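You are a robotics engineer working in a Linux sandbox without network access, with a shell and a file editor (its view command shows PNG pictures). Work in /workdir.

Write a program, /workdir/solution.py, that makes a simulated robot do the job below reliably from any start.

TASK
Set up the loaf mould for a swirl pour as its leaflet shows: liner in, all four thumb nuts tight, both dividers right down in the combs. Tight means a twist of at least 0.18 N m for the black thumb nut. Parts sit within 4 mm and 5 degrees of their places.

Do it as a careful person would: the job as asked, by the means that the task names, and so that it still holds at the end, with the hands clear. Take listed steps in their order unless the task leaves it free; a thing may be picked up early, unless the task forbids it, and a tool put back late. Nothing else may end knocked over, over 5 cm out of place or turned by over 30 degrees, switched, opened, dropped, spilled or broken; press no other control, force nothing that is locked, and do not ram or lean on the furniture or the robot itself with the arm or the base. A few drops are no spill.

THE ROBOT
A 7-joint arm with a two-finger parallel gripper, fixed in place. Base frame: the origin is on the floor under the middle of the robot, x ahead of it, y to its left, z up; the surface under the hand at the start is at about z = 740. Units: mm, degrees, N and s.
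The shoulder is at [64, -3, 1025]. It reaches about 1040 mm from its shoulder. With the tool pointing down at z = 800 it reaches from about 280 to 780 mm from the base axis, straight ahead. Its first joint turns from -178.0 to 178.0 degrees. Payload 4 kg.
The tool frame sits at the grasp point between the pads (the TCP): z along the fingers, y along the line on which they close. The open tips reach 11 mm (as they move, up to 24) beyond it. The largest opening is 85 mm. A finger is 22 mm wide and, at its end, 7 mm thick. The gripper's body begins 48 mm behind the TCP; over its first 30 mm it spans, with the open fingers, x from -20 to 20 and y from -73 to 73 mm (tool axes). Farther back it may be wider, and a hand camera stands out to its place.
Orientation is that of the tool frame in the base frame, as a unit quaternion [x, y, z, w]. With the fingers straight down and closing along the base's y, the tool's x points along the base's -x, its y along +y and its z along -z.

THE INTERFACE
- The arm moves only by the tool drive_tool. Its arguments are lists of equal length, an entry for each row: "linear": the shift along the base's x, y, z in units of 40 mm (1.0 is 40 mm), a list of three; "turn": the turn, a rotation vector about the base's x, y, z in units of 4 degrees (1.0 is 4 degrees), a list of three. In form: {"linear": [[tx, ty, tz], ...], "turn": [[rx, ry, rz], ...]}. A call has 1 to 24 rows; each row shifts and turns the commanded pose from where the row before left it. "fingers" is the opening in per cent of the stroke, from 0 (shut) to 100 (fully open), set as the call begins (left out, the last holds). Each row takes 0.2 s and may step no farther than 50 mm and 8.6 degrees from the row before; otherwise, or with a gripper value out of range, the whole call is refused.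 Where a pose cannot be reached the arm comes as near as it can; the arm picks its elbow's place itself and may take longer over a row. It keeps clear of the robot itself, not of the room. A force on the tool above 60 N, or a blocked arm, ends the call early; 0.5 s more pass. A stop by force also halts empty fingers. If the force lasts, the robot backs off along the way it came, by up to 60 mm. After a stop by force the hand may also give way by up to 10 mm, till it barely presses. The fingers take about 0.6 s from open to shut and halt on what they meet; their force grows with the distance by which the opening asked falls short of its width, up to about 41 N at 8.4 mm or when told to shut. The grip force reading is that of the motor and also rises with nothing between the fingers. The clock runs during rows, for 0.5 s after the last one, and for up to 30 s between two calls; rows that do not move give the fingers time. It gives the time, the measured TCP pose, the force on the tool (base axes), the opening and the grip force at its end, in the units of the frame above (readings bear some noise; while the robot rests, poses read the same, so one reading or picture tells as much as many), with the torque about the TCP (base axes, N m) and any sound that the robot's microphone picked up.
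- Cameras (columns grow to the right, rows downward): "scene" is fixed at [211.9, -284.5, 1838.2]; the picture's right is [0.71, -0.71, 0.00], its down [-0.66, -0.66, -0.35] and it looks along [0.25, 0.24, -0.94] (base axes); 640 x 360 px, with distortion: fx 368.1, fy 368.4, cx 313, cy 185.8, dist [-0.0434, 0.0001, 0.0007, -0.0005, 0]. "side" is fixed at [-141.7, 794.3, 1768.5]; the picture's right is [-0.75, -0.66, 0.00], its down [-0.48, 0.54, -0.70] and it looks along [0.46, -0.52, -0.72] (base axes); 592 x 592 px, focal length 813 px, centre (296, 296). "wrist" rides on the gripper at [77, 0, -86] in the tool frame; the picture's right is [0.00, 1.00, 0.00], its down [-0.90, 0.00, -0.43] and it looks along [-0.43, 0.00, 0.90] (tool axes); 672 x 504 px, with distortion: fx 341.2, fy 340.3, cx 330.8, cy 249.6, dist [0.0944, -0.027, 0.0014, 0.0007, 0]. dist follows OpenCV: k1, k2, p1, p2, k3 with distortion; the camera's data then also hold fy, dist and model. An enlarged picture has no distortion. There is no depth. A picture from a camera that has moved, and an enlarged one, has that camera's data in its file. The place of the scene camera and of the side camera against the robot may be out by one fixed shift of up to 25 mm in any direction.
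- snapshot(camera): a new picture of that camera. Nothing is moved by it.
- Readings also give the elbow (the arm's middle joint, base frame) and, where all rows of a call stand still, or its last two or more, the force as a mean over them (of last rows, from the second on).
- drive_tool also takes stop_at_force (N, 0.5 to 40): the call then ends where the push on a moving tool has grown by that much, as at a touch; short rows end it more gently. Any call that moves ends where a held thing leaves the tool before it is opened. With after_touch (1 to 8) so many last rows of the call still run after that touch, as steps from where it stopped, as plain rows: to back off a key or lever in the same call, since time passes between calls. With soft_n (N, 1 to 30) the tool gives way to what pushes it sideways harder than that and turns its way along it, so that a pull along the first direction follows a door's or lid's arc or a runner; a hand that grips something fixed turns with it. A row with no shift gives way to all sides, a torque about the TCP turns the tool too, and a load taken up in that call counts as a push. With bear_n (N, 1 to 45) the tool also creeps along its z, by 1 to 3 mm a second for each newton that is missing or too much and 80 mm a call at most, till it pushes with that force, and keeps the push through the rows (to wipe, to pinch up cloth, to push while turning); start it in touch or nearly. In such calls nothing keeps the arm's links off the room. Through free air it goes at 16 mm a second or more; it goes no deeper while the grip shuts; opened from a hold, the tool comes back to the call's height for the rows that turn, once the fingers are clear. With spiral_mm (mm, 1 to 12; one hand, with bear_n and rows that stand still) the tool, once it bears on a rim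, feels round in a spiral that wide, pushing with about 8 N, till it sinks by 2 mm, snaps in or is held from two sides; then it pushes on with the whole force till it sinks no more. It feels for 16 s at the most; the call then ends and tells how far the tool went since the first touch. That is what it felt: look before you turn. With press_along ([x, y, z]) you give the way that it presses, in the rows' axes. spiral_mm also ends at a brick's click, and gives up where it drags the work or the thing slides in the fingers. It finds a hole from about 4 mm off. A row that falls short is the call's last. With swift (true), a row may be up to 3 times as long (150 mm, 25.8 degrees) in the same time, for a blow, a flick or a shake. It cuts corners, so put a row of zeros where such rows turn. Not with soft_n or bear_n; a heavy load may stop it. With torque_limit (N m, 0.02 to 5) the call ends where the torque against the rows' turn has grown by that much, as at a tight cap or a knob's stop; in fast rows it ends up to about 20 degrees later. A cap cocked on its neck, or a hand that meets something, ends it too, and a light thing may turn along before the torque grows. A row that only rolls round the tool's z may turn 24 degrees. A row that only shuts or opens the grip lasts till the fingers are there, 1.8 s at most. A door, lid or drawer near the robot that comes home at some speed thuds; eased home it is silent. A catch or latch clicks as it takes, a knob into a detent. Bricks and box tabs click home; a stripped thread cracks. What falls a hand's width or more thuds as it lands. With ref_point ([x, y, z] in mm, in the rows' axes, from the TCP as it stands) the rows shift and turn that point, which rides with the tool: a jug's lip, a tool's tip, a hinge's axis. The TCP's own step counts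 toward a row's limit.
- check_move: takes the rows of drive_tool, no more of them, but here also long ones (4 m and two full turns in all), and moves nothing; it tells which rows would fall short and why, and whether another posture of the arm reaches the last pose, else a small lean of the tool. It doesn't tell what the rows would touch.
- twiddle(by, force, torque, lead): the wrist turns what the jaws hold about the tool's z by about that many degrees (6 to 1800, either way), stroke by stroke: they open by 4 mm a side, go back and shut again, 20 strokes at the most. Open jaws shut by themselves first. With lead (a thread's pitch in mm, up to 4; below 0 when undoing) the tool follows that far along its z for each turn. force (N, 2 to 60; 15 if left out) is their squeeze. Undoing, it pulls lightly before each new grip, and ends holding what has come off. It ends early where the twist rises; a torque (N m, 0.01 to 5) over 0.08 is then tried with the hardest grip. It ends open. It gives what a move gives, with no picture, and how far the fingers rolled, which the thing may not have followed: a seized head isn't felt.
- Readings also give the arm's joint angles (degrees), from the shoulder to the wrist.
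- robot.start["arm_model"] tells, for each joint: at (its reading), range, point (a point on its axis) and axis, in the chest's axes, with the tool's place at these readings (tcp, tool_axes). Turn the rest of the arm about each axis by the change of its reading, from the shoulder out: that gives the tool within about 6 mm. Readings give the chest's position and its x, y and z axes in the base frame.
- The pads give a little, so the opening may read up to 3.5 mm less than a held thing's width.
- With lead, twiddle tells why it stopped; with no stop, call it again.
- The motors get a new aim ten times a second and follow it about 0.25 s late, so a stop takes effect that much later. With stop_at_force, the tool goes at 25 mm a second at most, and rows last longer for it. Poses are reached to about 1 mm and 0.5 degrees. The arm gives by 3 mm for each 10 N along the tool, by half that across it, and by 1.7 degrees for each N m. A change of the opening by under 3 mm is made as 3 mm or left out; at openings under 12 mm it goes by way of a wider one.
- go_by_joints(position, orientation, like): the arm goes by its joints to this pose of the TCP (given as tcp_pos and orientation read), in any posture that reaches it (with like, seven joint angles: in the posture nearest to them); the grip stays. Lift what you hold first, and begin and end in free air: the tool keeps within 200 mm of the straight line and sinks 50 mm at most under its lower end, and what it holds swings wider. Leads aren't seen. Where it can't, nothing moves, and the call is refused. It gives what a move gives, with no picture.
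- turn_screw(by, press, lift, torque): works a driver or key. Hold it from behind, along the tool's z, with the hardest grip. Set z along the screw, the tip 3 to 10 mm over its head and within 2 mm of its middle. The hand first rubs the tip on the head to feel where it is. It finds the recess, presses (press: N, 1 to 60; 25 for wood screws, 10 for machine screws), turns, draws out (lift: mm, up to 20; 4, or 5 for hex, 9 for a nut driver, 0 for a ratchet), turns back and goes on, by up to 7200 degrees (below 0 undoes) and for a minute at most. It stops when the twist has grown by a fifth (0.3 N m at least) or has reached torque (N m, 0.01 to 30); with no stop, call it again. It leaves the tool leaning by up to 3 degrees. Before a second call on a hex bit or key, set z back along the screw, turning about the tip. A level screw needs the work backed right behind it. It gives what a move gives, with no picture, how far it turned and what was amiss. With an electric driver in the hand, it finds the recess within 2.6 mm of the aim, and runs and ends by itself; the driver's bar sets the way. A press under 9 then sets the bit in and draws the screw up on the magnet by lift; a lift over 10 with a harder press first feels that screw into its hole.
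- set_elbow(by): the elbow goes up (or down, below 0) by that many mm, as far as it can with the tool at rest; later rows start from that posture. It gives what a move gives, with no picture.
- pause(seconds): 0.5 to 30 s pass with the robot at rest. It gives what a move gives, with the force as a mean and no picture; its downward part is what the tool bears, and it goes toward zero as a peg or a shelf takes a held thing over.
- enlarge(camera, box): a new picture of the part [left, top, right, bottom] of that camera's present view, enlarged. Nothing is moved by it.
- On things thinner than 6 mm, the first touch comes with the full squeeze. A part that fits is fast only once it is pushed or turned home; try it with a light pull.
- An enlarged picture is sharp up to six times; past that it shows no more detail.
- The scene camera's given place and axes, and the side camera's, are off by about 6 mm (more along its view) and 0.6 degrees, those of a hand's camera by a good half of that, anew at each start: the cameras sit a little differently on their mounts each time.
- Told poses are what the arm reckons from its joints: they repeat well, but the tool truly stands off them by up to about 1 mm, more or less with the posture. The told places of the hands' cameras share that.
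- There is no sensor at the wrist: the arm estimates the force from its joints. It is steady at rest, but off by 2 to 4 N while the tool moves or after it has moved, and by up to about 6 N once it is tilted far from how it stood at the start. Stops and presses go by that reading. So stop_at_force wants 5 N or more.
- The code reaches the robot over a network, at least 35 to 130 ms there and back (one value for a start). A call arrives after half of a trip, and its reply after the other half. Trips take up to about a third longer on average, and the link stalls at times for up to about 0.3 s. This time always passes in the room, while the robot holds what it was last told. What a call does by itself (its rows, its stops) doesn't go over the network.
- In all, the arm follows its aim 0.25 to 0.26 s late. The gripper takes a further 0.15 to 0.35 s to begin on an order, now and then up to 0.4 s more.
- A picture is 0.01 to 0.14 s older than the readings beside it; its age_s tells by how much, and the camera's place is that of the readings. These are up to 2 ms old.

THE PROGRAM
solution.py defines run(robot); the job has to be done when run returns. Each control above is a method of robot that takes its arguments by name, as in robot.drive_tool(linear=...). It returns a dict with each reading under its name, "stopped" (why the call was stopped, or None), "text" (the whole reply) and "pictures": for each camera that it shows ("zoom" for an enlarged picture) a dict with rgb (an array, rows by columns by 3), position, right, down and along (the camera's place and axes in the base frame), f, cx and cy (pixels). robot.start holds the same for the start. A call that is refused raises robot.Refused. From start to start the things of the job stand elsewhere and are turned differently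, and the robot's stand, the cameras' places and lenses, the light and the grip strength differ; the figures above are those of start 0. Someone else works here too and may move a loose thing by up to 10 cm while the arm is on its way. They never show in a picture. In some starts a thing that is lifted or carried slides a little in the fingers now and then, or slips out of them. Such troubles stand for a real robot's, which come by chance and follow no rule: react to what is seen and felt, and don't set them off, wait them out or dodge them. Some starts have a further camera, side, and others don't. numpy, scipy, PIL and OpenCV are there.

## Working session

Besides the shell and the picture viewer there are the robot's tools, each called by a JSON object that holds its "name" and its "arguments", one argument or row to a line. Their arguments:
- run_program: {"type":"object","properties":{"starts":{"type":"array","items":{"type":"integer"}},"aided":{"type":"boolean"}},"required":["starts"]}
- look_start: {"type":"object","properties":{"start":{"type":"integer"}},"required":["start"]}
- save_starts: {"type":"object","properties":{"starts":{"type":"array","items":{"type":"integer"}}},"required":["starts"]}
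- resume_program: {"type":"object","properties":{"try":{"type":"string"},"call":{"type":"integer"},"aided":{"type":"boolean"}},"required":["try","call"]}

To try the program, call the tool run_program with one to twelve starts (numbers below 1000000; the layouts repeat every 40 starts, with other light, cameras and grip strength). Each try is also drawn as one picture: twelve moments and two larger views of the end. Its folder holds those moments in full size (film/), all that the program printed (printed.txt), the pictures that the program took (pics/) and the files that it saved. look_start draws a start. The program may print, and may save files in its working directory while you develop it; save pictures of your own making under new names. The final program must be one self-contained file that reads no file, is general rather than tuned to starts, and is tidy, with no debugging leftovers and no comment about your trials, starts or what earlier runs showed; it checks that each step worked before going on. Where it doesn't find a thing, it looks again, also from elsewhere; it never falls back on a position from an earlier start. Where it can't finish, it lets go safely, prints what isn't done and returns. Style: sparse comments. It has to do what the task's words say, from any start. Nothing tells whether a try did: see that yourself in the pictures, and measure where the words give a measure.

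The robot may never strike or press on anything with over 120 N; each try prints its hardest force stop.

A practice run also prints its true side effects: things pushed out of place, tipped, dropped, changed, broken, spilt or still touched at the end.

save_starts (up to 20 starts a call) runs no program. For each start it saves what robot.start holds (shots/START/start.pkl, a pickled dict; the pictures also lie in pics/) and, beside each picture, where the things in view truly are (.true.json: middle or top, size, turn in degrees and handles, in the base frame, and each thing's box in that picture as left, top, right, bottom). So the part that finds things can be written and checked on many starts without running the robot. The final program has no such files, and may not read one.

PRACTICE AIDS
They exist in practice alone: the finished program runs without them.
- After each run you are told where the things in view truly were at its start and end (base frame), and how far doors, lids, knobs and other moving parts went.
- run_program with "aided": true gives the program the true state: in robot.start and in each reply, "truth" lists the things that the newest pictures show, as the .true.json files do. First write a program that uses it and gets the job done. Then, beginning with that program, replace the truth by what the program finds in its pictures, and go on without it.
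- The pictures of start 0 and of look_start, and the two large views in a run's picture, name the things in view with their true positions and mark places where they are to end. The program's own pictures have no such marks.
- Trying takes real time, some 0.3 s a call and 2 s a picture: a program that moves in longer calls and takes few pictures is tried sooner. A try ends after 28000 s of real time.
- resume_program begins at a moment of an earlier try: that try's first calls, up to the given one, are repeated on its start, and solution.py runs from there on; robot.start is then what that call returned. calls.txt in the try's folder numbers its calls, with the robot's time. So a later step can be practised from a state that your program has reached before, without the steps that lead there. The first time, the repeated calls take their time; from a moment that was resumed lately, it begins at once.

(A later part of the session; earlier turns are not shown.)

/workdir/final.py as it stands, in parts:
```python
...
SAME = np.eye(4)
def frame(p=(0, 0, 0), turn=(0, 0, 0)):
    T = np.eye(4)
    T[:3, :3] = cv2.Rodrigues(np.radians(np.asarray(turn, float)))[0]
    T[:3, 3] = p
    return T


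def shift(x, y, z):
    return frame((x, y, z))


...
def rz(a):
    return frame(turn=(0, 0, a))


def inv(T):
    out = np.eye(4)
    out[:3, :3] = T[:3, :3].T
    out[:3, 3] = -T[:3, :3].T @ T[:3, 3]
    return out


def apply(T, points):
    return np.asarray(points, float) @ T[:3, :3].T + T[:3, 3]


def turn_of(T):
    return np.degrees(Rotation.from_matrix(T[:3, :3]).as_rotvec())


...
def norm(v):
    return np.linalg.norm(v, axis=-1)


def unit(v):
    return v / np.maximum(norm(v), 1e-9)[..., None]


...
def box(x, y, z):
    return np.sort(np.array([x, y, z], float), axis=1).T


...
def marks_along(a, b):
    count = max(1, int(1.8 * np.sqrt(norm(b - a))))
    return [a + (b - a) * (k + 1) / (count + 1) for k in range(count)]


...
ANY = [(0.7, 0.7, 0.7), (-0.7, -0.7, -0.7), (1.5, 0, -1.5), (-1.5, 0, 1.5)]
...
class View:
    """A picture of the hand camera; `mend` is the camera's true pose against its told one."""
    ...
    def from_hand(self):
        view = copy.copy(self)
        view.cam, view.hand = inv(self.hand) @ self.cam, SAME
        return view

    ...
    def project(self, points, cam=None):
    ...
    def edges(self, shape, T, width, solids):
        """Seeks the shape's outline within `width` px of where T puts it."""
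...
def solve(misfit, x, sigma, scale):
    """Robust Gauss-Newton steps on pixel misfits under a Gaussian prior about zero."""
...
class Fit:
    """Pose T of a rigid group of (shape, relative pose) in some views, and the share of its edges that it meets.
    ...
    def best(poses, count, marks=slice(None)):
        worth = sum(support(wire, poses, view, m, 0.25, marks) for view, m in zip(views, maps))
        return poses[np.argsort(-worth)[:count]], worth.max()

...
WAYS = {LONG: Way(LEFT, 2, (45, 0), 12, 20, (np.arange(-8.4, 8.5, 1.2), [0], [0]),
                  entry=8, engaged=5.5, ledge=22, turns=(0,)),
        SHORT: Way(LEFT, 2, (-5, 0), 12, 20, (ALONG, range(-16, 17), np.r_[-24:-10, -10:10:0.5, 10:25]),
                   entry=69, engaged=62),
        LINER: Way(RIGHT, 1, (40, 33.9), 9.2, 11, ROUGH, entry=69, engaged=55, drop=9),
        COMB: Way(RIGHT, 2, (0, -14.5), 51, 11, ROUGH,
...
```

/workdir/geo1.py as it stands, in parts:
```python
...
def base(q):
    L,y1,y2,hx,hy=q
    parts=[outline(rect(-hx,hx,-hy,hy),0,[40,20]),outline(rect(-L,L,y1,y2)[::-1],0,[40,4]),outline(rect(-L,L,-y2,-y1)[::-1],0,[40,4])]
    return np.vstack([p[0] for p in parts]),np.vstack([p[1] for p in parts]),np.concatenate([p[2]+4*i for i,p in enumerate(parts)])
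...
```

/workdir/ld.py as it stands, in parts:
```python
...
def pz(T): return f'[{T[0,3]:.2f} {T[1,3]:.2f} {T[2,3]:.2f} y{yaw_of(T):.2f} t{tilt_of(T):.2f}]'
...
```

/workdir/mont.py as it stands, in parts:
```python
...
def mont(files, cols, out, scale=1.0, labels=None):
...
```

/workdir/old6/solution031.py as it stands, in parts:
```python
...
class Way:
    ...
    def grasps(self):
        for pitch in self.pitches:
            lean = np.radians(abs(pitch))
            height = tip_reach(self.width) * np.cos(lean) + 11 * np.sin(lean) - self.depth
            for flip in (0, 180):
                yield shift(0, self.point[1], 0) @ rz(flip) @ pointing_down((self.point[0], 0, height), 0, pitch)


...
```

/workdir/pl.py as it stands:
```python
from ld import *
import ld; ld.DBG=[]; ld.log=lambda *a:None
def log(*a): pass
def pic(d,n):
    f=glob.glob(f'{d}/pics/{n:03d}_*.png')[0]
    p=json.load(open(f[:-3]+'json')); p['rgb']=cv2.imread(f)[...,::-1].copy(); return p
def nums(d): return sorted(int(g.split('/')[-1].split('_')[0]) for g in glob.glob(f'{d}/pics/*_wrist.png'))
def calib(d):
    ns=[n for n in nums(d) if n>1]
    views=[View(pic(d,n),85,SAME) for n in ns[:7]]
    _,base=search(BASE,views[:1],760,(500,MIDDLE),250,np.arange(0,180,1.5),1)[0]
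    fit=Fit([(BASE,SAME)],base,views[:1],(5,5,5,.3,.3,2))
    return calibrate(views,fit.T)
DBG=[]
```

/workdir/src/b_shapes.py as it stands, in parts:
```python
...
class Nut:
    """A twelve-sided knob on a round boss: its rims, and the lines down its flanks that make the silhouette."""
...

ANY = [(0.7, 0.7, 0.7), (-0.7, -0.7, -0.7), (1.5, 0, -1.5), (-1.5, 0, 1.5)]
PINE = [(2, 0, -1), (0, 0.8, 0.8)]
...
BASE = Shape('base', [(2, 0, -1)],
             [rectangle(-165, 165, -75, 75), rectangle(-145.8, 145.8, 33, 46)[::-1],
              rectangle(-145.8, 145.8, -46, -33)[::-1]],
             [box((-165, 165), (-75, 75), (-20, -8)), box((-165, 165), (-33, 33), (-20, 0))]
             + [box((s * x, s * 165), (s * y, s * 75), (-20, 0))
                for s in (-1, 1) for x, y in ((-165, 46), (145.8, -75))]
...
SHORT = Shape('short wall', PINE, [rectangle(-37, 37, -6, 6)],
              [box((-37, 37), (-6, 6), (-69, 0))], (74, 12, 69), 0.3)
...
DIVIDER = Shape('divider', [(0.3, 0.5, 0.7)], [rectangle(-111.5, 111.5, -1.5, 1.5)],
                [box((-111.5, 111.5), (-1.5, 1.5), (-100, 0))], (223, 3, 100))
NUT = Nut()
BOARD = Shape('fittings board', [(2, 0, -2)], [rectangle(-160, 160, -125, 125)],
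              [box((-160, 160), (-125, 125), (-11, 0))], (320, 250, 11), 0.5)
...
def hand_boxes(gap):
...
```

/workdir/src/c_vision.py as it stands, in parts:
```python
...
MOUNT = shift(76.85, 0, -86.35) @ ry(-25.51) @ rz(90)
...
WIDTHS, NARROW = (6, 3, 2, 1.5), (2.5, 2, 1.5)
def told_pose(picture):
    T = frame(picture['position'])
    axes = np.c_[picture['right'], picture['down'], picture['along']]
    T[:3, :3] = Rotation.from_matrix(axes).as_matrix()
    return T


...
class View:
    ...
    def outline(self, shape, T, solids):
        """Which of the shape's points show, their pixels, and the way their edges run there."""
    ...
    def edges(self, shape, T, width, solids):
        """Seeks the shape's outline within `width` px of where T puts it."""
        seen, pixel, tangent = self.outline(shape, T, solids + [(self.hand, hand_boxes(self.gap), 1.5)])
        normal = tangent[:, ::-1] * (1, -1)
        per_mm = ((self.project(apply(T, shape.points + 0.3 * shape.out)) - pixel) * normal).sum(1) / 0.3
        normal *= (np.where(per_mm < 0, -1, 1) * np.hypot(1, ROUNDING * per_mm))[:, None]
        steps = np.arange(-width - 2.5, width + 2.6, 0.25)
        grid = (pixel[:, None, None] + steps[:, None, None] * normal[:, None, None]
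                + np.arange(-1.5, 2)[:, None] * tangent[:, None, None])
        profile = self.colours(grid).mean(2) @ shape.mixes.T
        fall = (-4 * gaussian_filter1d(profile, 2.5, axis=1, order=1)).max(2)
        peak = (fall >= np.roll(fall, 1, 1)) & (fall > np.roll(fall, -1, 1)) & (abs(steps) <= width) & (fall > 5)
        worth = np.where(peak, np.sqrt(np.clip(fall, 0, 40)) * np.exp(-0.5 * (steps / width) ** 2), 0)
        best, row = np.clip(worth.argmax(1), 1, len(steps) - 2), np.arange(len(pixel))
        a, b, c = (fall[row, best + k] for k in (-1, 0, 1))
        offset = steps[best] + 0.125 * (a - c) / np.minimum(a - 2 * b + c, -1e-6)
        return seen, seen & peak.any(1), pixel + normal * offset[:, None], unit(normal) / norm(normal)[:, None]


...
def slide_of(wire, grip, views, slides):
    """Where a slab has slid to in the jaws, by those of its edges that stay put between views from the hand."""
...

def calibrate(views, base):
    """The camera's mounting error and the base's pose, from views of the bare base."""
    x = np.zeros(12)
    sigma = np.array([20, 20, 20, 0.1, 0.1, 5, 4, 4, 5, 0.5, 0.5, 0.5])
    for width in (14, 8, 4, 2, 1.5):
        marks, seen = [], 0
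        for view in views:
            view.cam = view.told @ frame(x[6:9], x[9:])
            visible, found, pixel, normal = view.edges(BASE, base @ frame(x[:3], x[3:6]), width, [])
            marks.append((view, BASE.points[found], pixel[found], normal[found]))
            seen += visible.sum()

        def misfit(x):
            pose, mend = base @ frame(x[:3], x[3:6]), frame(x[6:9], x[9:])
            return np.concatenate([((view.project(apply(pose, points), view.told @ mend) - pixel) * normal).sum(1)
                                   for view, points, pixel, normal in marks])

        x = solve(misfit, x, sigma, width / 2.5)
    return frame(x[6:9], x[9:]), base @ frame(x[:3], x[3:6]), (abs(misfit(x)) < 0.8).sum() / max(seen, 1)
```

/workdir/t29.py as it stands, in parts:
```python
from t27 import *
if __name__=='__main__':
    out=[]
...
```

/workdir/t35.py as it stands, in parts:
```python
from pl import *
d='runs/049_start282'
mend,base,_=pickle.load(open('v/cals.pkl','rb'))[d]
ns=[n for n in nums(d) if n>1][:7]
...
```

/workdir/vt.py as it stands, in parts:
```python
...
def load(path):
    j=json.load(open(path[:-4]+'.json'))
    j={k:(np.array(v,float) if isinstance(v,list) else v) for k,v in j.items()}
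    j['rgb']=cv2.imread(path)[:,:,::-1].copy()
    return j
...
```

View /workdir/v/a.png

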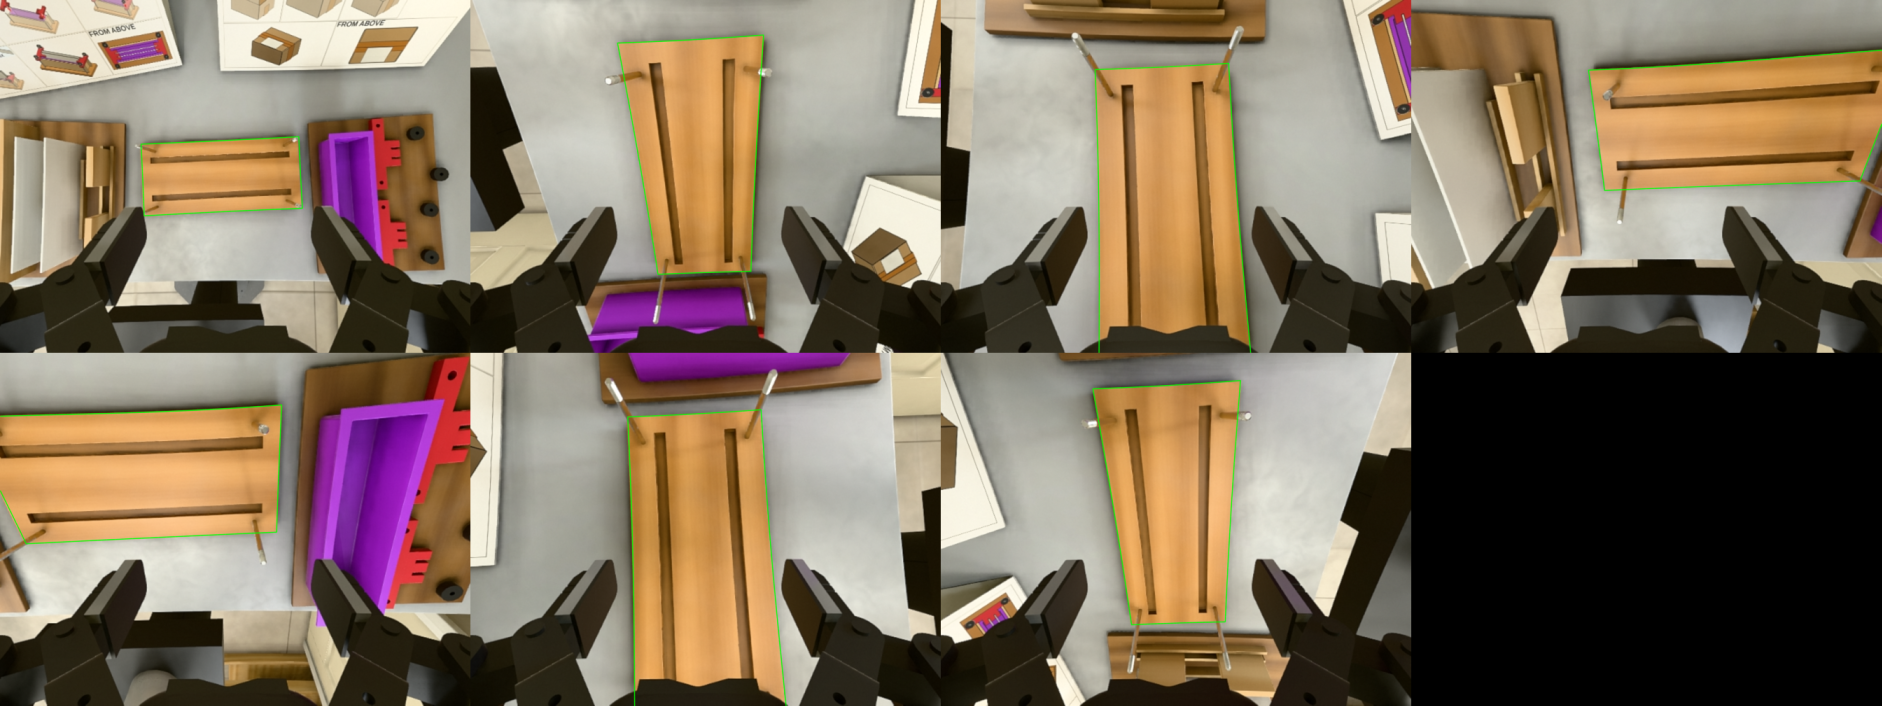

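```bash
cd /workdir && sed -n 336,346p final.py && cat > t36.py <<'E'
from pl import *
R=pickle.load(open('v/cals.pkl','rb'))
# lines of one pad: (a, b, out), y for s=+1
def lines(P):
    h,hi,ho,tip,back,xf,xb,tip2=P
    return [((xb,h,back+3),(xb,h,tip-6),(-1,0,0)),((xb+4,h,tip2),(xf-4,h,tip2),(0,0,1)),
            ((xf,hi,back+2),(xf,hi,tip-4),(0,-1,0)),((xf,ho,back+2),(xf,ho,tip-4),(0,1,0)),
            ((xf,hi+1,tip),(xf,ho-1,tip),(0,0,1)),((xf,hi+1,back),(xf,ho-1,back),(0,0,-1))]
class Pads:
    def __init__(s,P):
        s.mixes=np.float32(ANY); s.boxes=np.array([box((0,.01),(0,.01),(500,501))]); s.bevel=0
        m=[]
        for sg in (-1,1):
            for k,l in enumerate(lines(P)):
                a,b,o=np.array(l,float)*(1,sg,1)
                m+=[(k,p,unit(b-a),o,sg) for p in marks_along(a,b)]
        s.edge,s.points,s.along,s.out,s.sg=(np.array(x) for x in zip(*m))
    def facing(s,eye): return True
def hv(d):
    vs=[View(pic(d,n),85,R[d][0]).from_hand() for n in [n for n in nums(d) if n>1][:7]]
    for v in vs: v.hand=shift(0,0,-1000)
    return vs
P=np.array([42.6,43.7,50,8.3,-29.2,11,-11,8.3])
if __name__=='__main__':
  V={d:hv(d) for d in R}
  for it,w in enumerate((4,2.5,2,1.5)):
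    S=Pads(P); A=[];B=[];out={}
    for d,vs in V.items():
        f=Fit([(S,SAME)],SAME,vs,(1,1,1,.3,.3,.3),widths=(6,4,w,w)); out[d]=f
        if '282' in d: continue
        for v in vs:
            seen,found,pix,nor=v.edges(S,f.T,w,[])
            g=lambda Q:((v.project(apply(f.T,Pads(Q).points))-pix)*nor).sum(1)[found]
            r=g(P); J=np.stack([(g(P+1e-3*e)-r)/1e-3 for e in np.eye(8)],1)
            A.append(J);B.append(r)
            if it<3: break
    A=np.concatenate(A);B=np.concatenate(B); W=1/(1+(B/(w/2))**2)**2
    P=P-np.linalg.solve(A.T@(A*W[:,None])+np.diag([1,1,1,1,1,1e5,1e5,1]),A.T@(W*B))
    m=np.mean([f.T[:3,3] for d,f in out.items() if '282' not in d],0); print(it,P,m)
  for d,f in out.items(): print(d,f.T[:3,3],turn_of(f.T),round(f.share,2),f.seen)
  d='runs/049_start282'; ims=[]
  for v in V[d][:3]:
    im=cv2.resize(v.rgb[280:450,100:560,::-1],None,fx=3,fy=3,interpolation=cv2.INTER_CUBIC); im=(255*(im/255.)**.6).astype(np.uint8)
    seen,found,pix,nor=v.edges(S,out[d].T,1.5,[]); q=v.project(apply(out[d].T,S.points)); e=((q-pix)*nor).sum(1)
    for a,x,fo in zip(q,e,found): cv2.circle(im,tuple(np.rint(((a-(100,280)+.5)*3-.5)*16).astype(int).tolist()),24,(0,255,0) if fo and abs(x)<.8 else (0,0,255),-1,cv2.LINE_AA,4)
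    ims.append(im)
  mont(ims,1,'v/a.png')
E
time python3 t36.py
```

```text
        free = cv2.remap(1 - self.hand_mask(), pixel, None, cv2.INTER_NEAREST)
        return self.colours(pixel), cv2.erode(free, np.ones((margin, margin)))

    def outline(self, shape, T, solids):
        """Which of the shape's points show, their pixels, and the way their edges run there."""
        points, eye = apply(T, shape.points), self.cam[:3, 3]
        pixel = self.project(points)
        tangent = unit(self.project(apply(T, shape.points + 0.3 * shape.along)) - pixel)
        seen = self.inside(pixel, 4) & shape.facing(apply(inv(T), eye))
        seen[seen] = ~hidden(points[seen], eye, solids + [(T, shape.boxes, -0.3 - shape.bevel)])
        return seen, pixel, tangent
0 [ 42.62  44.07  49.18   8.06 -29.17  11.   -11.     8.4 ] [-0.09 -0.08  1.87]
1 [ 42.63  44.09  49.16   7.94 -29.14  11.   -11.     8.43] [-0.12 -0.1   1.92]
2 [ 42.64  44.09  49.16   7.88 -29.13  11.   -11.     8.44] [-0.13 -0.1   1.93]
3 [ 42.63  44.09  49.17   7.87 -29.13  11.   -11.     8.42] [-0.13 -0.1   1.93]
runs/042_start132 [-0.   -0.12  2.35] [-0.   -0.03 -0.08] 0.93 574
runs/042_start134 [-0.28 -0.52  0.91] [-0.09 -0.14  0.05] 0.94 574
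runs/042_start135 [ 0.21 -0.07  2.18] [-0.03 -0.24 -0.04] 0.93 574
runs/042_start137 [-0.32 -0.06  2.03] [-0.03 -0.02  0.06] 0.93 574
runs/042_start138 [-0.03  0.05  1.92] [ 0.01  0.01 -0.01] 0.92 574
runs/042_start139 [-0.23 -0.46  1.38] [-0.07  0.06 -0.1 ] 0.93 574
runs/042_start140 [-0.67 -0.28  1.6 ] [-0.1   0.12  0.06] 0.94 574
runs/042_start155 [ 0.06 -0.15  2.86] [-0.06 -0.24 -0.01] 0.93 574
runs/043_start205 [ 0.25 -0.12  2.34] [-0.03 -0.1  -0.  ] 0.93 574
runs/043_start207 [-0.44  0.24  2.03] [0.03 0.08 0.02] 0.92 574
runs/043_start222 [-0.25 -0.11  2.18] [ 0.   -0.    0.02] 0.93 574
runs/043_start223 [-0.57 -0.12  1.66] [-0.05 -0.05 -0.02] 0.94 574
runs/043_start230 [ 0.3 -0.4  2.4] [-0.08 -0.1  -0.1 ] 0.93 574
runs/043_start233 [-0.12  0.03  2.1 ] [ 0.01 -0.05 -0.01] 0.93 574
runs/043_start237 [-0.33 -0.26  2.28] [-0.08 -0.08 -0.05] 0.94 574
runs/043_start239 [-0.35  0.21  1.53] [ 0.04 -0.02  0.09] 0.93 574
runs/049_start282 [-1.09  1.42  0.89] [0.27 0.11 0.26] 0.92 574
runs/049_start284 [0.74 0.09 0.31] [-0.01 -0.2   0.05] 0.79 574
runs/049_start288 [-0.08 -0.21  2.18] [-0.05 -0.07 -0.09] 0.94 574
runs/049_start291 [-0.34 -0.04  2.16] [-0.02 -0.16 -0.03] 0.94 574
runs/049_start293 [-0.25  0.2   1.63] [ 0.09 -0.01 -0.09] 0.93 574
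runs/049_start298 [-0.02 -0.09  2.48] [-0.04 -0.05 -0.02] 0.92 574
real	0m13.419s
user	0m13.259s
sys	0m0.191s
```

View /workdir/v/a.png

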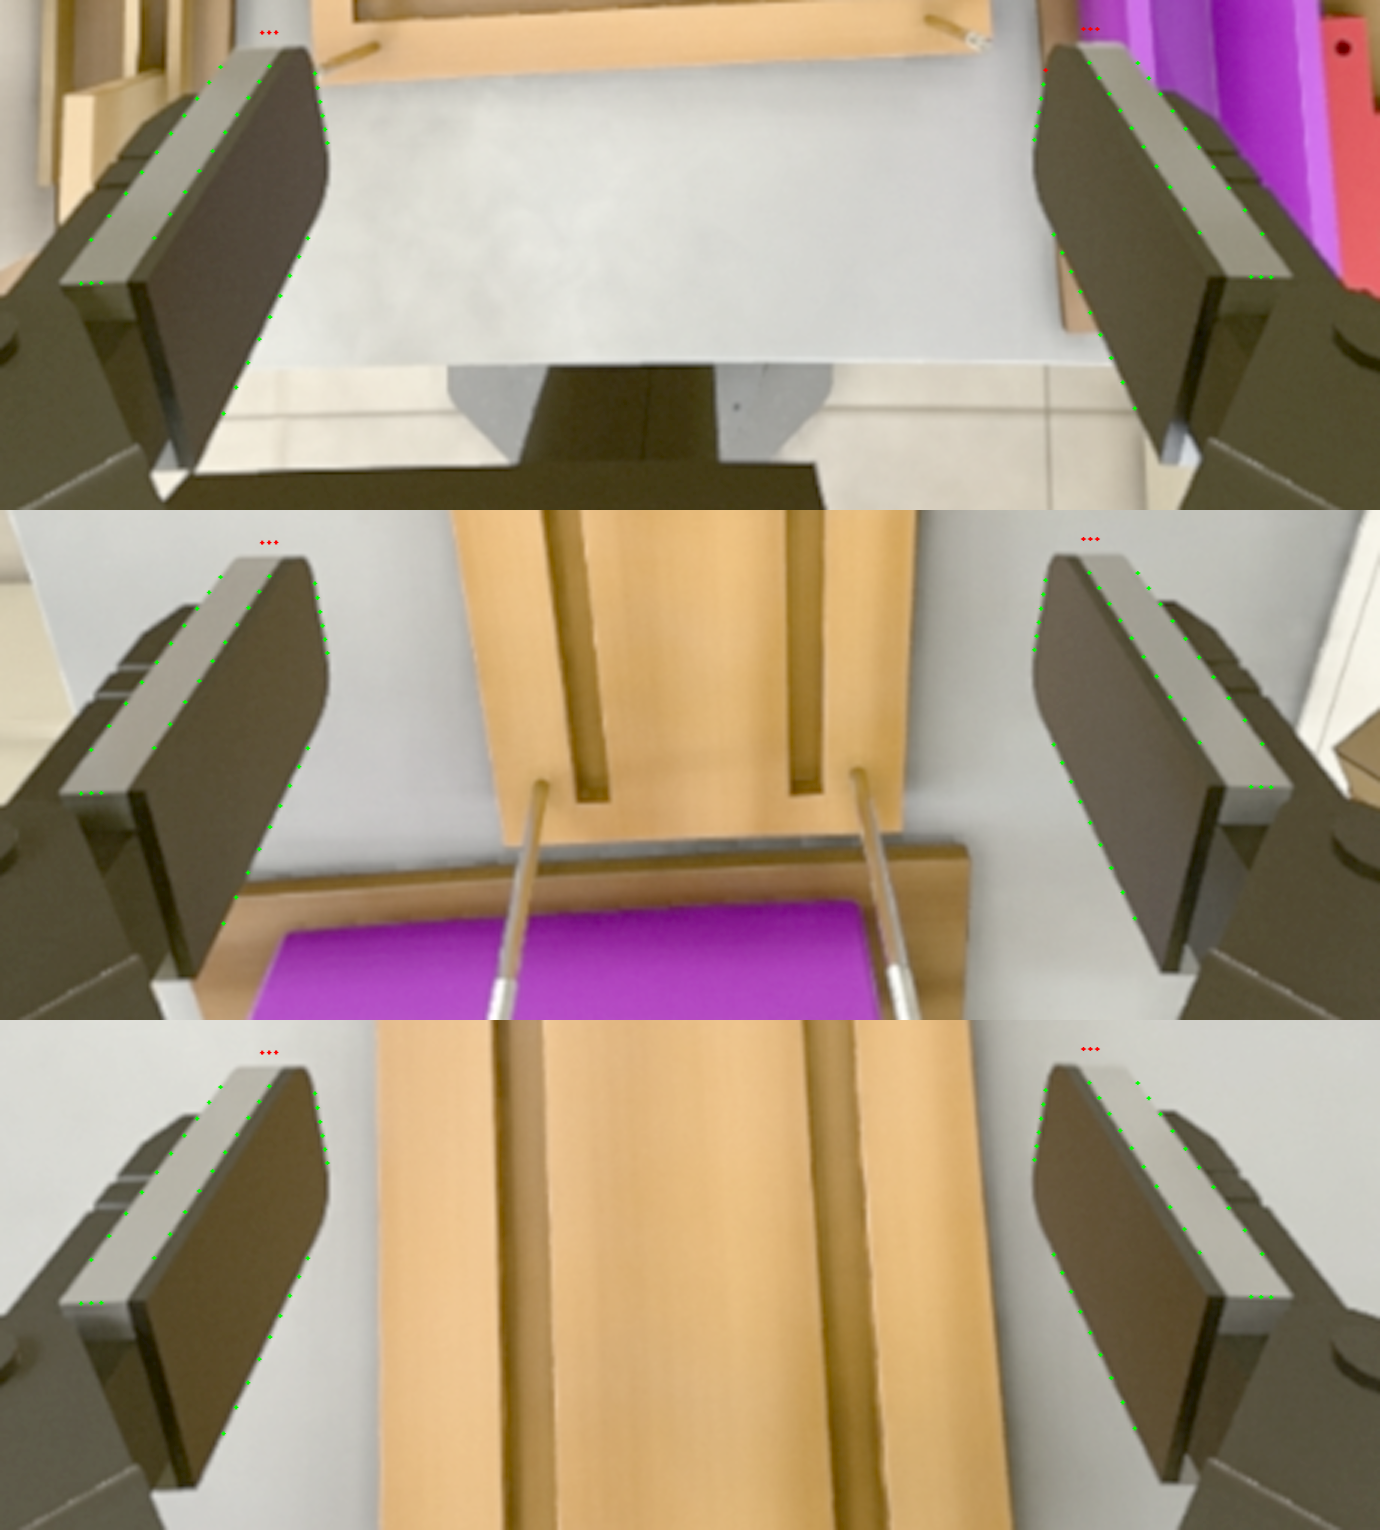

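```bash
cd /workdir && mkdir -p old10 && cp src/*.py old10/ && python3 - <<'E'
p='src/b_shapes.py'; s=open(p).read()
s=s.replace('''ANY = [(0.7''','''class Pads:
    """The edges of the wide open finger pads that the hand camera sees, in the tool frame, bright side first."""

    mixes, boxes, bevel = np.float32([(0.7, 0.7, 0.7)]), np.zeros((0, 2, 3)), 0.0

    def __init__(self):
        lines = np.array([((-11.1, 42.6, -24), (-11.1, 42.6, 4), (1, 0, 0)),
                          ((-7, 42.6, 10.35), (7, 42.6, 10.35), (0, 0, -1)),
                          ((10.9, 44.1, -25), (10.9, 44.1, 4), (0, -1, 0)),
                          ((10.9, 49.2, -25), (10.9, 49.2, -3), (0, 1, 0)),
                          ((10.9, 44.6, -27.2), (10.9, 48.7, -27.2), (0, 0, -1))])
        marks = [(p, unit(b - a), out) for a, b, out in (*lines, *lines * (1, -1, 1)) for p in marks_along(a, b)]
        self.points, self.along, self.out = (np.array(m) for m in zip(*marks))

    def facing(self, eye):
        return True


ANY = [(0.7''')
s=s.replace("NUT = Nut()\n","NUT, PADS = Nut(), Pads()\n")
s=s.replace('sees, in the tool frame, bright side first."""','sees, in the tool frame; `out` is the dark side."""')
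open(p,'w').write(s)
p='src/c_vision.py'; s=open(p).read()
s=s.replace('''        seen, pixel, tangent = self.outline(shape, T, solids + [(self.hand, hand_boxes(self.gap), 1.5)])
''','''        hand = [] if shape is PADS else [(self.hand, hand_boxes(self.gap), 1.5)]
        seen, pixel, tangent = self.outline(shape, T, solids + hand)
''')
a=s.index('def calibrate('); b=s.index('HUES = ')
print(s[a:b])
s=s[:a]+'''def calibrate(views, base):
    """The camera's mounting error, the base's pose and the share of its edges met, from views of the bare base.

    The arm's own errors can skew what the base tells, so the finger pads in the views settle the last rounds.
    """
    x = np.zeros(12)
    sigma = np.array([20, 20, 20, 0.1, 0.1, 5, 4, 4, 5, 0.5, 0.5, 0.5])

    def pose(shape, view, x):
        return view.hand if shape is PADS else base @ frame(x[:3], x[3:6])

    def misfit(x):
        mend = frame(x[6:9], x[9:])
        return np.concatenate([((view.project(apply(pose(shape, view, x), points), view.told @ mend) - pixel)
                                * normal).sum(1) for shape, view, points, pixel, normal in marks])

    shares = []
    for shapes, widths in (([BASE], (14, 8, 4, 2, 1.5)), ([BASE, PADS], (8, 5, 3, 2.5))):
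        for width in widths:
            marks, seen = [], 0
            for shape, view in itertools.product(shapes, views):
                view.cam = view.told @ frame(x[6:9], x[9:])
                visible, found, pixel, normal = view.edges(shape, pose(shape, view, x), width, [])
                marks.append((shape, view, shape.points[found], pixel[found], normal[found]))
                seen += visible.sum()
            x = solve(misfit, x, sigma, width / 2.5)
        shares.append((abs(misfit(x)) < 0.8).sum() / max(seen, 1))
    return frame(x[6:9], x[9:]), base @ frame(x[:3], x[3:6]), shares[0]


'''+s[b:]
open(p,'w').write(s)
E
cat > t37.py <<'E'
from pl import *
import sys
from multiprocessing import Pool
R=pickle.load(open('v/cals.pkl','rb'))
def trios(d):
    ns=nums(d); H=[]
    for n in ns:
        p=json.load(open(glob.glob(f'{d}/pics/{n:03d}_*.json')[0])); H.append(told_pose(p)@inv(MOUNT))
    for k in range(len(ns)-2):
        a,b=(inv(H[k])@H[k+1])[:3,3],(inv(H[k])@H[k+2])[:3,3]
        if norm(a-(-7,-3,0))<2 and norm(b-(7,3,0))<2: yield ns[k:k+3],DIVIDER if H[k][2,3]>940 else SHORT
def lateral(d,trio,shape,mend):
    seen=[View(pic(d,n),shape.size[1]-.5,mend).from_hand() for n in trio]
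    g=WAYS[shape].grasps[0]; best=None
    for y,yaw in ((0,0),(1.3,.7)) if '282' in d else ((0,0),):
        slid=slide_of(shape.wire,shift(0,y,0)@rz(yaw)@inv(g),seen,WAYS[shape].slides)
        f=Fit([(shape.wire,SAME)],slid,seen,(.5,.5,.2,.3,.2,.5),widths=NARROW)
        if best is None or f.worth>best.worth: best=f
    T=best.T@g
    return np.r_[T[:3,3],turn_of(T),best.share]
def f(d):
    cv2.setNumThreads(1)
    m,b,s=calib(d); out=[]
    vs=[View(pic(d,n),85,m) for n in [n for n in nums(d) if n>1][:7]]
    pf=Fit([(PADS,SAME)],SAME,[v.from_hand() for v in vs],(1,1,1,.3,.3,.3))
    bf=Fit([(BASE,SAME)],b,vs,(.001,)*6,widths=(1.5,))
    out.append(f'{d[5:]} dm {(m-R[d][0])[:3,3]}{turn_of(m)-turn_of(R[d][0])} {pz(b)} {s:.2f} now {bf.share:.2f} pads {pf.T[:3,3]}{turn_of(pf.T)} {pf.share:.2f}')
    L=[]
    for trio,shape in [t for t in trios(d) if t[1] is DIVIDER][:1]:
        o,n=lateral(d,trio,shape,R[d][0]),lateral(d,trio,shape,m); L.append((o,n))
        out.append(f'      old {o} new {n}')
    return '\n'.join(out),L
with Pool(2) as p: res=p.map(f,list(R))
for t,_ in res: print(t)
L=np.array([l for _,Ls in res for l in Ls]); print(L.mean(0)); print(L.std(0))
E
time OMP_NUM_THREADS=1 python3 t37.py
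```

```text
042_start132 dm [0. 0. 0.][0. 0. 0.] [572.76 23.12 759.89 y90.39 t0.12] 1.00 now 1.00 pads [0. 0. 0.][0. 0. 0.] 0.00
      old [ 0.62  0.02 -0.18  0.87 -1.76 -0.09  0.23] new [ 0.62  0.02 -0.18  0.87 -1.76 -0.09  0.23]
042_start134 dm [0. 0. 0.][0. 0. 0.] [446.15 -27.94 760.90 y88.57 t0.10] 1.00 now 1.00 pads [0. 0. 0.][0. 0. 0.] 0.00
      old [-2.31 -0.69  0.89  0.17 -1.89  0.04  0.2 ] new [-2.31 -0.69  0.89  0.17 -1.89  0.04  0.2 ]
042_start135 dm [0. 0. 0.][0. 0. 0.] [561.09 -115.95 759.96 y95.57 t0.14] 0.99 now 0.99 pads [0. 0. 0.][0. 0. 0.] 0.00
      old [ 0.38  0.61  1.03 -0.41 -2.08  0.08  0.16] new [ 0.38  0.61  1.03 -0.41 -2.08  0.08  0.16]
042_start137 dm [0. 0. 0.][0. 0. 0.] [542.48 -136.23 760.12 y87.33 t0.07] 1.00 now 1.00 pads [0. 0. 0.][0. 0. 0.] 0.00
      old [-1.47 -0.66  0.99  0.34 -2.03 -0.03  0.18] new [-1.47 -0.66  0.99  0.34 -2.03 -0.03  0.18]
042_start138 dm [0. 0. 0.][0. 0. 0.] [425.27 -88.88 760.25 y90.48 t0.12] 1.00 now 1.00 pads [0. 0. 0.][0. 0. 0.] 0.00
      old [-0.67 -0.67  0.02  0.02 -2.05 -0.21  0.13] new [-0.67 -0.67  0.02  0.02 -2.05 -0.21  0.13]
042_start139 dm [0. 0. 0.][0. 0. 0.] [462.82 31.37 761.48 y93.24 t0.08] 1.00 now 1.00 pads [0. 0. 0.][0. 0. 0.] 0.00
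      old [-1.23  0.67  1.04 -0.41 -2.07 -0.11  0.37] new [-1.23  0.67  1.04 -0.41 -2.07 -0.11  0.37]
042_start140 dm [0. 0. 0.][0. 0. 0.] [424.06 -124.59 760.33 y75.39 t0.06] 0.99 now 0.99 pads [0. 0. 0.][0. 0. 0.] 0.00
      old [-3.64 -0.26  1.98  0.5  -1.95  0.03  0.2 ] new [-3.64 -0.26  1.98  0.5  -1.95  0.03  0.2 ]
042_start155 dm [0. 0. 0.][0. 0. 0.] [564.51 7.27 759.48 y92.26 t0.08] 1.00 now 1.00 pads [0. 0. 0.][0. 0. 0.] 0.00
      old [-2.25 -0.52 -1.02 -0.92 -1.99  0.32  0.3 ] new [-2.25 -0.52 -1.02 -0.92 -1.99  0.32  0.3 ]
043_start205 dm [0. 0. 0.][0. 0. 0.] [571.58 -128.99 760.03 y89.95 t0.19] 1.00 now 1.00 pads [0. 0. 0.][0. 0. 0.] 0.00
      old [-3.4   0.47  0.93  0.3  -1.94  0.01  0.3 ] new [-3.4   0.47  0.93  0.3  -1.94  0.01  0.3 ]
043_start207 dm [0. 0. 0.][0. 0. 0.] [530.13 16.10 760.12 y89.52 t0.09] 1.00 now 1.00 pads [0. 0. 0.][0. 0. 0.] 0.00
      old [-1.14 -0.62  2.01 -0.54 -1.52 -0.11  0.13] new [-1.14 -0.62  2.01 -0.54 -1.52 -0.11  0.13]
043_start222 dm [0. 0. 0.][0. 0. 0.] [532.65 -119.61 759.72 y87.49 t0.08] 1.00 now 1.00 pads [0. 0. 0.][0. 0. 0.] 0.00
      old [-1.12 -0.17 -0.03  0.35 -1.96  0.24  0.18] new [-1.12 -0.17 -0.03  0.35 -1.96  0.24  0.18]
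043_start223 dm [0. 0. 0.][0. 0. 0.] [520.77 -179.40 760.35 y89.98 t0.06] 0.99 now 0.99 pads [0. 0. 0.][0. 0. 0.] 0.00
      old [-3.21  0.18  2.02 -0.04 -2.04  0.48  0.25] new [-3.21  0.18  2.02 -0.04 -2.04  0.48  0.25]
043_start230 dm [0. 0. 0.][0. 0. 0.] [451.85 -75.99 760.12 y87.02 t0.05] 1.00 now 1.00 pads [0. 0. 0.][0. 0. 0.] 0.00
      old [-1.74  0.12  1.11  0.31 -2.15  0.42  0.12] new [-1.74  0.12  1.11  0.31 -2.15  0.42  0.12]
043_start233 dm [0. 0. 0.][0. 0. 0.] [471.97 -86.06 760.37 y91.38 t0.10] 1.00 now 1.00 pads [0. 0. 0.][0. 0. 0.] 0.00
      old [-0.49 -0.38  0.2  -0.55 -2.27  0.15  0.14] new [-0.49 -0.38  0.2  -0.55 -2.27  0.15  0.14]
043_start237 dm [0. 0. 0.][0. 0. 0.] [569.16 -67.99 759.88 y90.40 t0.10] 1.00 now 1.00 pads [0. 0. 0.][0. 0. 0.] 0.00
      old [ 0.84 -0.4   1.12  0.46 -2.16  0.03  0.29] new [ 0.84 -0.4   1.12  0.46 -2.16  0.03  0.29]
043_start239 dm [0. 0. 0.][0. 0. 0.] [433.65 44.16 760.43 y88.93 t0.02] 0.99 now 0.99 pads [0. 0. 0.][0. 0. 0.] 0.00
      old [-2.09 -0.67  0.07  0.19 -1.59  0.04  0.25] new [-2.09 -0.67  0.07  0.19 -1.59  0.04  0.25]
049_start282 dm [0. 0. 0.][0. 0. 0.] [466.40 -39.88 760.07 y92.41 t0.05] 0.93 now 0.92 pads [0. 0. 0.][0. 0. 0.] 0.00
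      old [-1.37  0.52  0.97 -0.45 -1.98 -0.04  0.33] new [-1.37  0.52  0.97 -0.45 -1.98 -0.04  0.33]
049_start284 dm [0. 0. 0.][0. 0. 0.] [544.57 -29.13 759.48 y90.31 t0.08] 0.99 now 0.99 pads [0. 0. 0.][0. 0. 0.] 0.00
      old [-2.4  -0.46  1.97  0.46 -1.99 -0.05  0.25] new [-2.4  -0.46  1.97  0.46 -1.99 -0.05  0.25]
049_start288 dm [0. 0. 0.][0. 0. 0.] [571.75 19.28 759.95 y89.99 t0.02] 1.00 now 1.00 pads [0. 0. 0.][0. 0. 0.] 0.00
      old [-2.02  0.74  1.8  -0.27 -1.76  0.47  0.29] new [-2.02  0.74  1.8  -0.27 -1.76  0.47  0.29]
049_start291 dm [0. 0. 0.][0. 0. 0.] [560.45 -45.00 759.88 y87.38 t0.09] 0.99 now 1.00 pads [0. 0. 0.][0. 0. 0.] 0.00
      old [-1.66 -0.34  1.04  0.57 -2.07 -0.51  0.12] new [-1.66 -0.34  1.04  0.57 -2.07 -0.51  0.12]
049_start293 dm [0. 0. 0.][0. 0. 0.] [420.99 -79.56 760.31 y90.13 t0.02] 0.99 now 0.99 pads [0. 0. 0.][0. 0. 0.] 0.00
      old [-1.39 -0.49  0.11  0.04 -2.17  0.18  0.3 ] new [-1.39 -0.49  0.11  0.04 -2.17  0.18  0.3 ]
049_start298 dm [0. 0. 0.][0. 0. 0.] [424.95 -89.80 759.72 y90.39 t0.04] 1.00 now 1.00 pads [0. 0. 0.][0. 0. 0.] 0.00
      old [ 0.88 -0.64  1.06  0.54 -2.08 -0.08  0.14] new [ 0.88 -0.64  1.06  0.54 -2.08 -0.08  0.14]
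[[-1.4  -0.16  0.87  0.07 -1.98  0.06  0.22]
 [-1.4  -0.16  0.87  0.07 -1.98  0.06  0.22]]
[[1.26 0.48 0.8  0.45 0.18 0.23 0.08]
 [1.26 0.48 0.8  0.45 0.18 0.23 0.08]]
Traceback (most recent call last):
  File "<stdin>", line 29, in <module>
ValueError: substring not found

real	0m41.844s
user	1m4.096s
sys	0m2.469s
```

```bash
cd /workdir && python3 - <<'E'
p='src/c_vision.py'; s=open(p).read()
s=s.replace('''        seen, pixel, tangent = self.outline(shape, T, solids + [(self.hand, hand_boxes(self.gap), 1.5)])
''','''        hand = [] if shape is PADS else [(self.hand, hand_boxes(self.gap), 1.5)]
        seen, pixel, tangent = self.outline(shape, T, solids + hand)
''')
a=s.index('def calibrate(')
print(s[a:][-400:])
s=s[:a]+'''def calibrate(views, base):
    """The camera's mounting error, the base's pose and the share of its edges met, from views of the bare base.

    The arm's own errors can skew what the base tells, so the finger pads in the views settle the last rounds.
    """
    x = np.zeros(12)
    sigma = np.array([20, 20, 20, 0.1, 0.1, 5, 4, 4, 5, 0.5, 0.5, 0.5])

    def pose(shape, view, x):
        return view.hand if shape is PADS else base @ frame(x[:3], x[3:6])

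    def misfit(x):
        mend = frame(x[6:9], x[9:])
        return np.concatenate([((view.project(apply(pose(shape, view, x), points), view.told @ mend) - pixel)
                                * normal).sum(1) for shape, view, points, pixel, normal in marks])

    shares = []
    for shapes, widths in (([BASE], (14, 8, 4, 2, 1.5)), ([BASE, PADS], (8, 5, 3, 2.5))):
        for width in widths:
            marks, seen = [], 0
            for shape, view in itertools.product(shapes, views):
                view.cam = view.told @ frame(x[6:9], x[9:])
                visible, found, pixel, normal = view.edges(shape, pose(shape, view, x), width, [])
                marks.append((shape, view, shape.points[found], pixel[found], normal[found]))
                seen += visible.sum()
            x = solve(misfit, x, sigma, width / 2.5)
        shares.append((abs(misfit(x)) < 0.8).sum() / max(seen, 1))
    return frame(x[6:9], x[9:]), base @ frame(x[:3], x[3:6]), shares[0]
'''
open(p,'w').write(s)
E
sed -i 's/DIVIDER if H\[k\]\[2,3\]>940 else SHORT/DIVIDER if 945<H[k][2,3]<970 and ns[k]>600 else SHORT/' t37.py; time OMP_NUM_THREADS=1 python3 t37.py
```

```text
base @ frame(x[:3], x[3:6]), frame(x[6:9], x[9:])
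            return np.concatenate([((view.project(apply(pose, points), view.told @ mend) - pixel) * normal).sum(1)
                                   for view, points, pixel, normal in marks])

        x = solve(misfit, x, sigma, width / 2.5)
    return frame(x[6:9], x[9:]), base @ frame(x[:3], x[3:6]), (abs(misfit(x)) < 0.8).sum() / max(seen, 1)


042_start132 dm [ 0.13  0.32 -0.31][ 0.04 -0.02  0.01] [572.76 23.12 760.16 y90.38 t0.10] 1.00 now 1.00 pads [ 0.   -0.03  0.01][ 0.01 -0.01 -0.07] 0.99
      old [-0.01 -0.48  1.12 -0.4  -0.09 -0.24  0.85] new [-0.19 -0.41  1.09 -0.35 -0.04 -0.23  0.86]
042_start134 dm [ 0.79 -0.65  0.84][-0.07 -0.13 -0.03] [446.13 -27.88 760.19 y88.55 t0.13] 1.00 now 0.99 pads [-0.01  0.   -0.08][ 0.03 -0.12  0.06] 0.98
      old [-1.77 -0.37 -0.75 -0.2   0.16 -0.11  1.  ] new [-1.67  0.15  0.28 -0.07  0.12 -0.07  1.  ]
042_start135 dm [ 0.11  0.6  -0.14][ 0.08 -0.02  0.01] [561.08 -115.97 760.11 y95.56 t0.14] 0.99 now 0.99 pads [ 0.   -0.01 -0.04][-0.03 -0.13 -0.03] 0.98
      old [ 0.63  0.11  1.08 -0.05 -0.15 -0.03  1.  ] new [ 0.66  0.22 -1.88 -0.   -0.18 -0.02  1.  ]
042_start137 dm [ 0.11 -0.19 -0.09][-0.03 -0.02 -0.02] [542.48 -136.22 760.18 y87.35 t0.07] 1.00 now 1.00 pads [-0.03  0.02  0.01][-0.   -0.04  0.05] 0.97
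      old [ 0.43  0.06  1.17 -0.12  0.26  0.01  1.  ] new [ 0.48  0.12  2.16 -0.1   0.27 -0.    1.  ]
042_start138 dm [-0.07  0.07  0.05][0.01 0.01 0.01] [425.26 -88.88 760.22 y90.48 t0.13] 1.00 now 1.00 pads [ 0.01  0.   -0.01][ 0.   -0.01  0.  ] 0.97
      old [ 0.4   0.07  2.22 -0.06  0.22  0.04  1.  ] new [ 0.34  0.03  2.22 -0.08  0.23  0.04  1.  ]
042_start139 dm [ 0.63 -0.46  0.47][-0.05 -0.1   0.  ] [462.81 31.37 761.13 y93.19 t0.06] 1.00 now 1.00 pads [ 0.   -0.04 -0.02][ 0.01  0.01 -0.06] 0.98
      old [ 0.3  -0.44 -0.14  0.31  0.17 -0.1   0.75] new [ 0.41 -0.09 -0.11  0.4   0.13  0.01  0.75]
042_start140 dm [ 0.4  -0.91  0.19][-0.14 -0.07 -0.06] [424.07 -124.60 760.09 y75.42 t0.16] 0.99 now 0.98 pads [-0.02  0.01  0.05][-0.01  0.03  0.04] 0.98
      old [-1.85 -0.12 -1.78 -0.1   0.76  0.08  1.  ] new [-1.3   0.19 -1.67 -0.02  0.64  0.04  1.  ]
042_start155 dm [ 0.2   0.74 -0.76][ 0.08 -0.04 -0.01] [564.52 7.29 760.09 y92.26 t0.10] 1.00 now 1.00 pads [-0.04  0.    0.01][-0.01 -0.15  0.01] 0.98
      old [-2.95 -0.28 -2.01 -0.01  1.96 -0.11  0.73] new [-3.03 -0.09 -1.99 -0.02  1.94 -0.17  0.73]
043_start205 dm [ 0.19  0.64 -0.24][ 0.09 -0.03 -0.  ] [571.56 -129.00 760.25 y89.94 t0.24] 1.00 now 1.00 pads [ 0.01 -0.   -0.01][-0.01 -0.04 -0.  ] 1.00
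043_start207 dm [-0.34 -0.38 -0.11][-0.06  0.06  0.01] [530.14 16.09 760.19 y89.53 t0.10] 1.00 now 1.00 pads [-0.04  0.01  0.03][-0.02  0.    0.01] 0.97
      old [ 0.84  0.27  0.09  0.31  0.41 -0.    0.94] new [ 1.07  0.05  1.12  0.12 -0.16 -0.06  1.  ]
043_start222 dm [ 0.18 -0.04 -0.2 ][-0.01 -0.03 -0.01] [532.66 -119.61 759.86 y87.49 t0.07] 1.00 now 1.00 pads [-0.02  0.01  0.03][ 0.04 -0.01  0.04] 0.98
      old [-0.43 -0.01  2.1  -0.06  0.34 -0.02  1.  ] new [-0.36  0.1   2.11 -0.03  0.33 -0.    1.  ]
043_start223 dm [ 0.15 -0.65  0.15][-0.09 -0.03 -0.02] [520.79 -179.41 760.16 y89.99 t0.04] 0.99 now 0.98 pads [-0.06 -0.02 -0.01][-0.03 -0.13 -0.04] 0.97
      old [-0.46 -0.02  1.18 -0.17  0.24 -0.13  1.  ] new [ 0.19  0.03 -1.67 -0.13  0.08 -0.09  1.  ]
043_start230 dm [ 0.55  0.74 -0.29][ 0.1  -0.09 -0.  ] [451.84 -75.98 760.32 y86.99 t0.03] 1.00 now 1.00 pads [ 0.03 -0.04 -0.01][-0.   -0.01 -0.08] 0.99
      old [-0.93 -0.34 -2.03 -0.08 -0.    0.12  0.87] new [-1.95  0.43  2.13  0.39  0.31  0.23  0.79]
043_start233 dm [-0.03  0.08 -0.13][0.01 0.01 0.01] [471.98 -86.06 760.49 y91.37 t0.09] 1.00 now 1.00 pads [-0.02  0.    0.  ][ 0.   -0.06  0.  ] 0.97
      old [-0.39  0.12  2.12 -0.13  0.31 -0.08  1.  ] new [-0.42  0.1   2.11 -0.14  0.32 -0.09  1.  ]
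043_start237 dm [ 0.38 -0.04 -0.33][-0.02 -0.06  0.  ] [569.17 -67.99 760.09 y90.38 t0.11] 1.00 now 0.99 pads [-0.05 -0.02  0.03][-0.03 -0.07 -0.04] 0.99
      old [ 0.53 -0.13  1.89 -0.15  0.57 -0.19  1.  ] new [ 0.57  0.07  2.2  -0.09  0.7  -0.11  1.  ]
043_start239 dm [-0.27 -0.49  0.33][-0.06  0.05  0.  ] [433.65 44.15 760.19 y88.94 t0.03] 0.99 now 0.99 pads [-0.02  0.04 -0.01][ 0.   -0.05  0.08] 0.97
      old [-2.63  0.19 -0.89  0.19 -0.16  0.04  0.79] new [-2.27 -0.12 -1.85 -0.09 -0.23 -0.2   0.87]
049_start282 dm [-2.09 -1.74  0.71][-0.23  0.37  0.02] [466.47 -39.85 759.54 y92.50 t0.06] 0.93 now 0.95 pads [-0.07  0.08  0.05][-0.04 -0.06  0.16] 0.97
      old [-0.9   1.55 -2.02  0.2   0.51  0.4   1.  ] new [ 0.04  0.27 -1.85 -0.18  0.3   0.15  1.  ]
049_start284 dm [-0.1   1.81 -1.07][ 0.23  0.02 -0.01] [544.55 -29.12 760.40 y90.32 t0.05] 0.99 now 0.99 pads [ 0.   -0.   -0.04][ 0.   -0.15 -0.  ] 1.00
      old [-2.97  0.21 -2.03 -0.    1.5   0.01  0.85] new [-4.22  0.11 -1.98 -0.05  1.95  0.02  0.81]
049_start288 dm [ 0.27  0.17 -0.17][ 0.02 -0.05  0.01] [571.75 19.28 760.09 y89.97 t0.01] 1.00 now 1.00 pads [-0.02 -0.03  0.01][-0.01 -0.07 -0.07] 0.98
      old [-0.41 -0.28 -1.75  0.12  0.21 -0.02  1.  ] new [-0.4  -0.12 -2.1   0.16  0.14  0.02  1.  ]
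049_start291 dm [ 0.04 -0.09 -0.23][-0.02 -0.01 -0.  ] [560.46 -45.01 760.03 y87.38 t0.09] 0.99 now 0.99 pads [-0.07 -0.01  0.  ][-0.02 -0.14 -0.03] 1.00
      old [-1.34  0.12 -1.05 -0.05  0.51  0.22  0.92] new [-1.35  0.2  -0.06 -0.02  0.53  0.19  0.93]
049_start293 dm [-0.34 -0.33  0.26][-0.04  0.06  0.03] [420.99 -79.57 760.16 y90.12 t0.02] 0.99 now 1.00 pads [-0.01 -0.04 -0.01][ 0.01 -0.07 -0.12] 0.98
      old [ 0.11 -0.24  1.91 -0.27  0.12  0.08  0.71] new [ 0.52 -0.16 -0.01 -0.29  0.02 -0.05  0.69]
049_start298 dm [ 0.13  0.39 -0.43][ 0.04 -0.02 -0.01] [424.96 -89.78 760.07 y90.39 t0.04] 1.00 now 1.00 pads [-0.01 -0.01  0.02][-0.02 -0.01 -0.02] 0.97
      old [ 0.19  0.06  1.22 -0.1   0.21 -0.15  1.  ] new [ 0.14  0.13  0.23 -0.08  0.21 -0.14  1.  ]
[[-0.65  0.    0.08 -0.04  0.38 -0.01  0.92]
 [-0.61  0.06  0.02 -0.03  0.36 -0.03  0.93]]
[[1.16 0.41 1.58 0.18 0.5  0.14 0.1 ]
 [1.34 0.18 1.67 0.18 0.57 0.12 0.11]]
real	0m41.646s
user	1m11.127s
sys	0m1.695s
```

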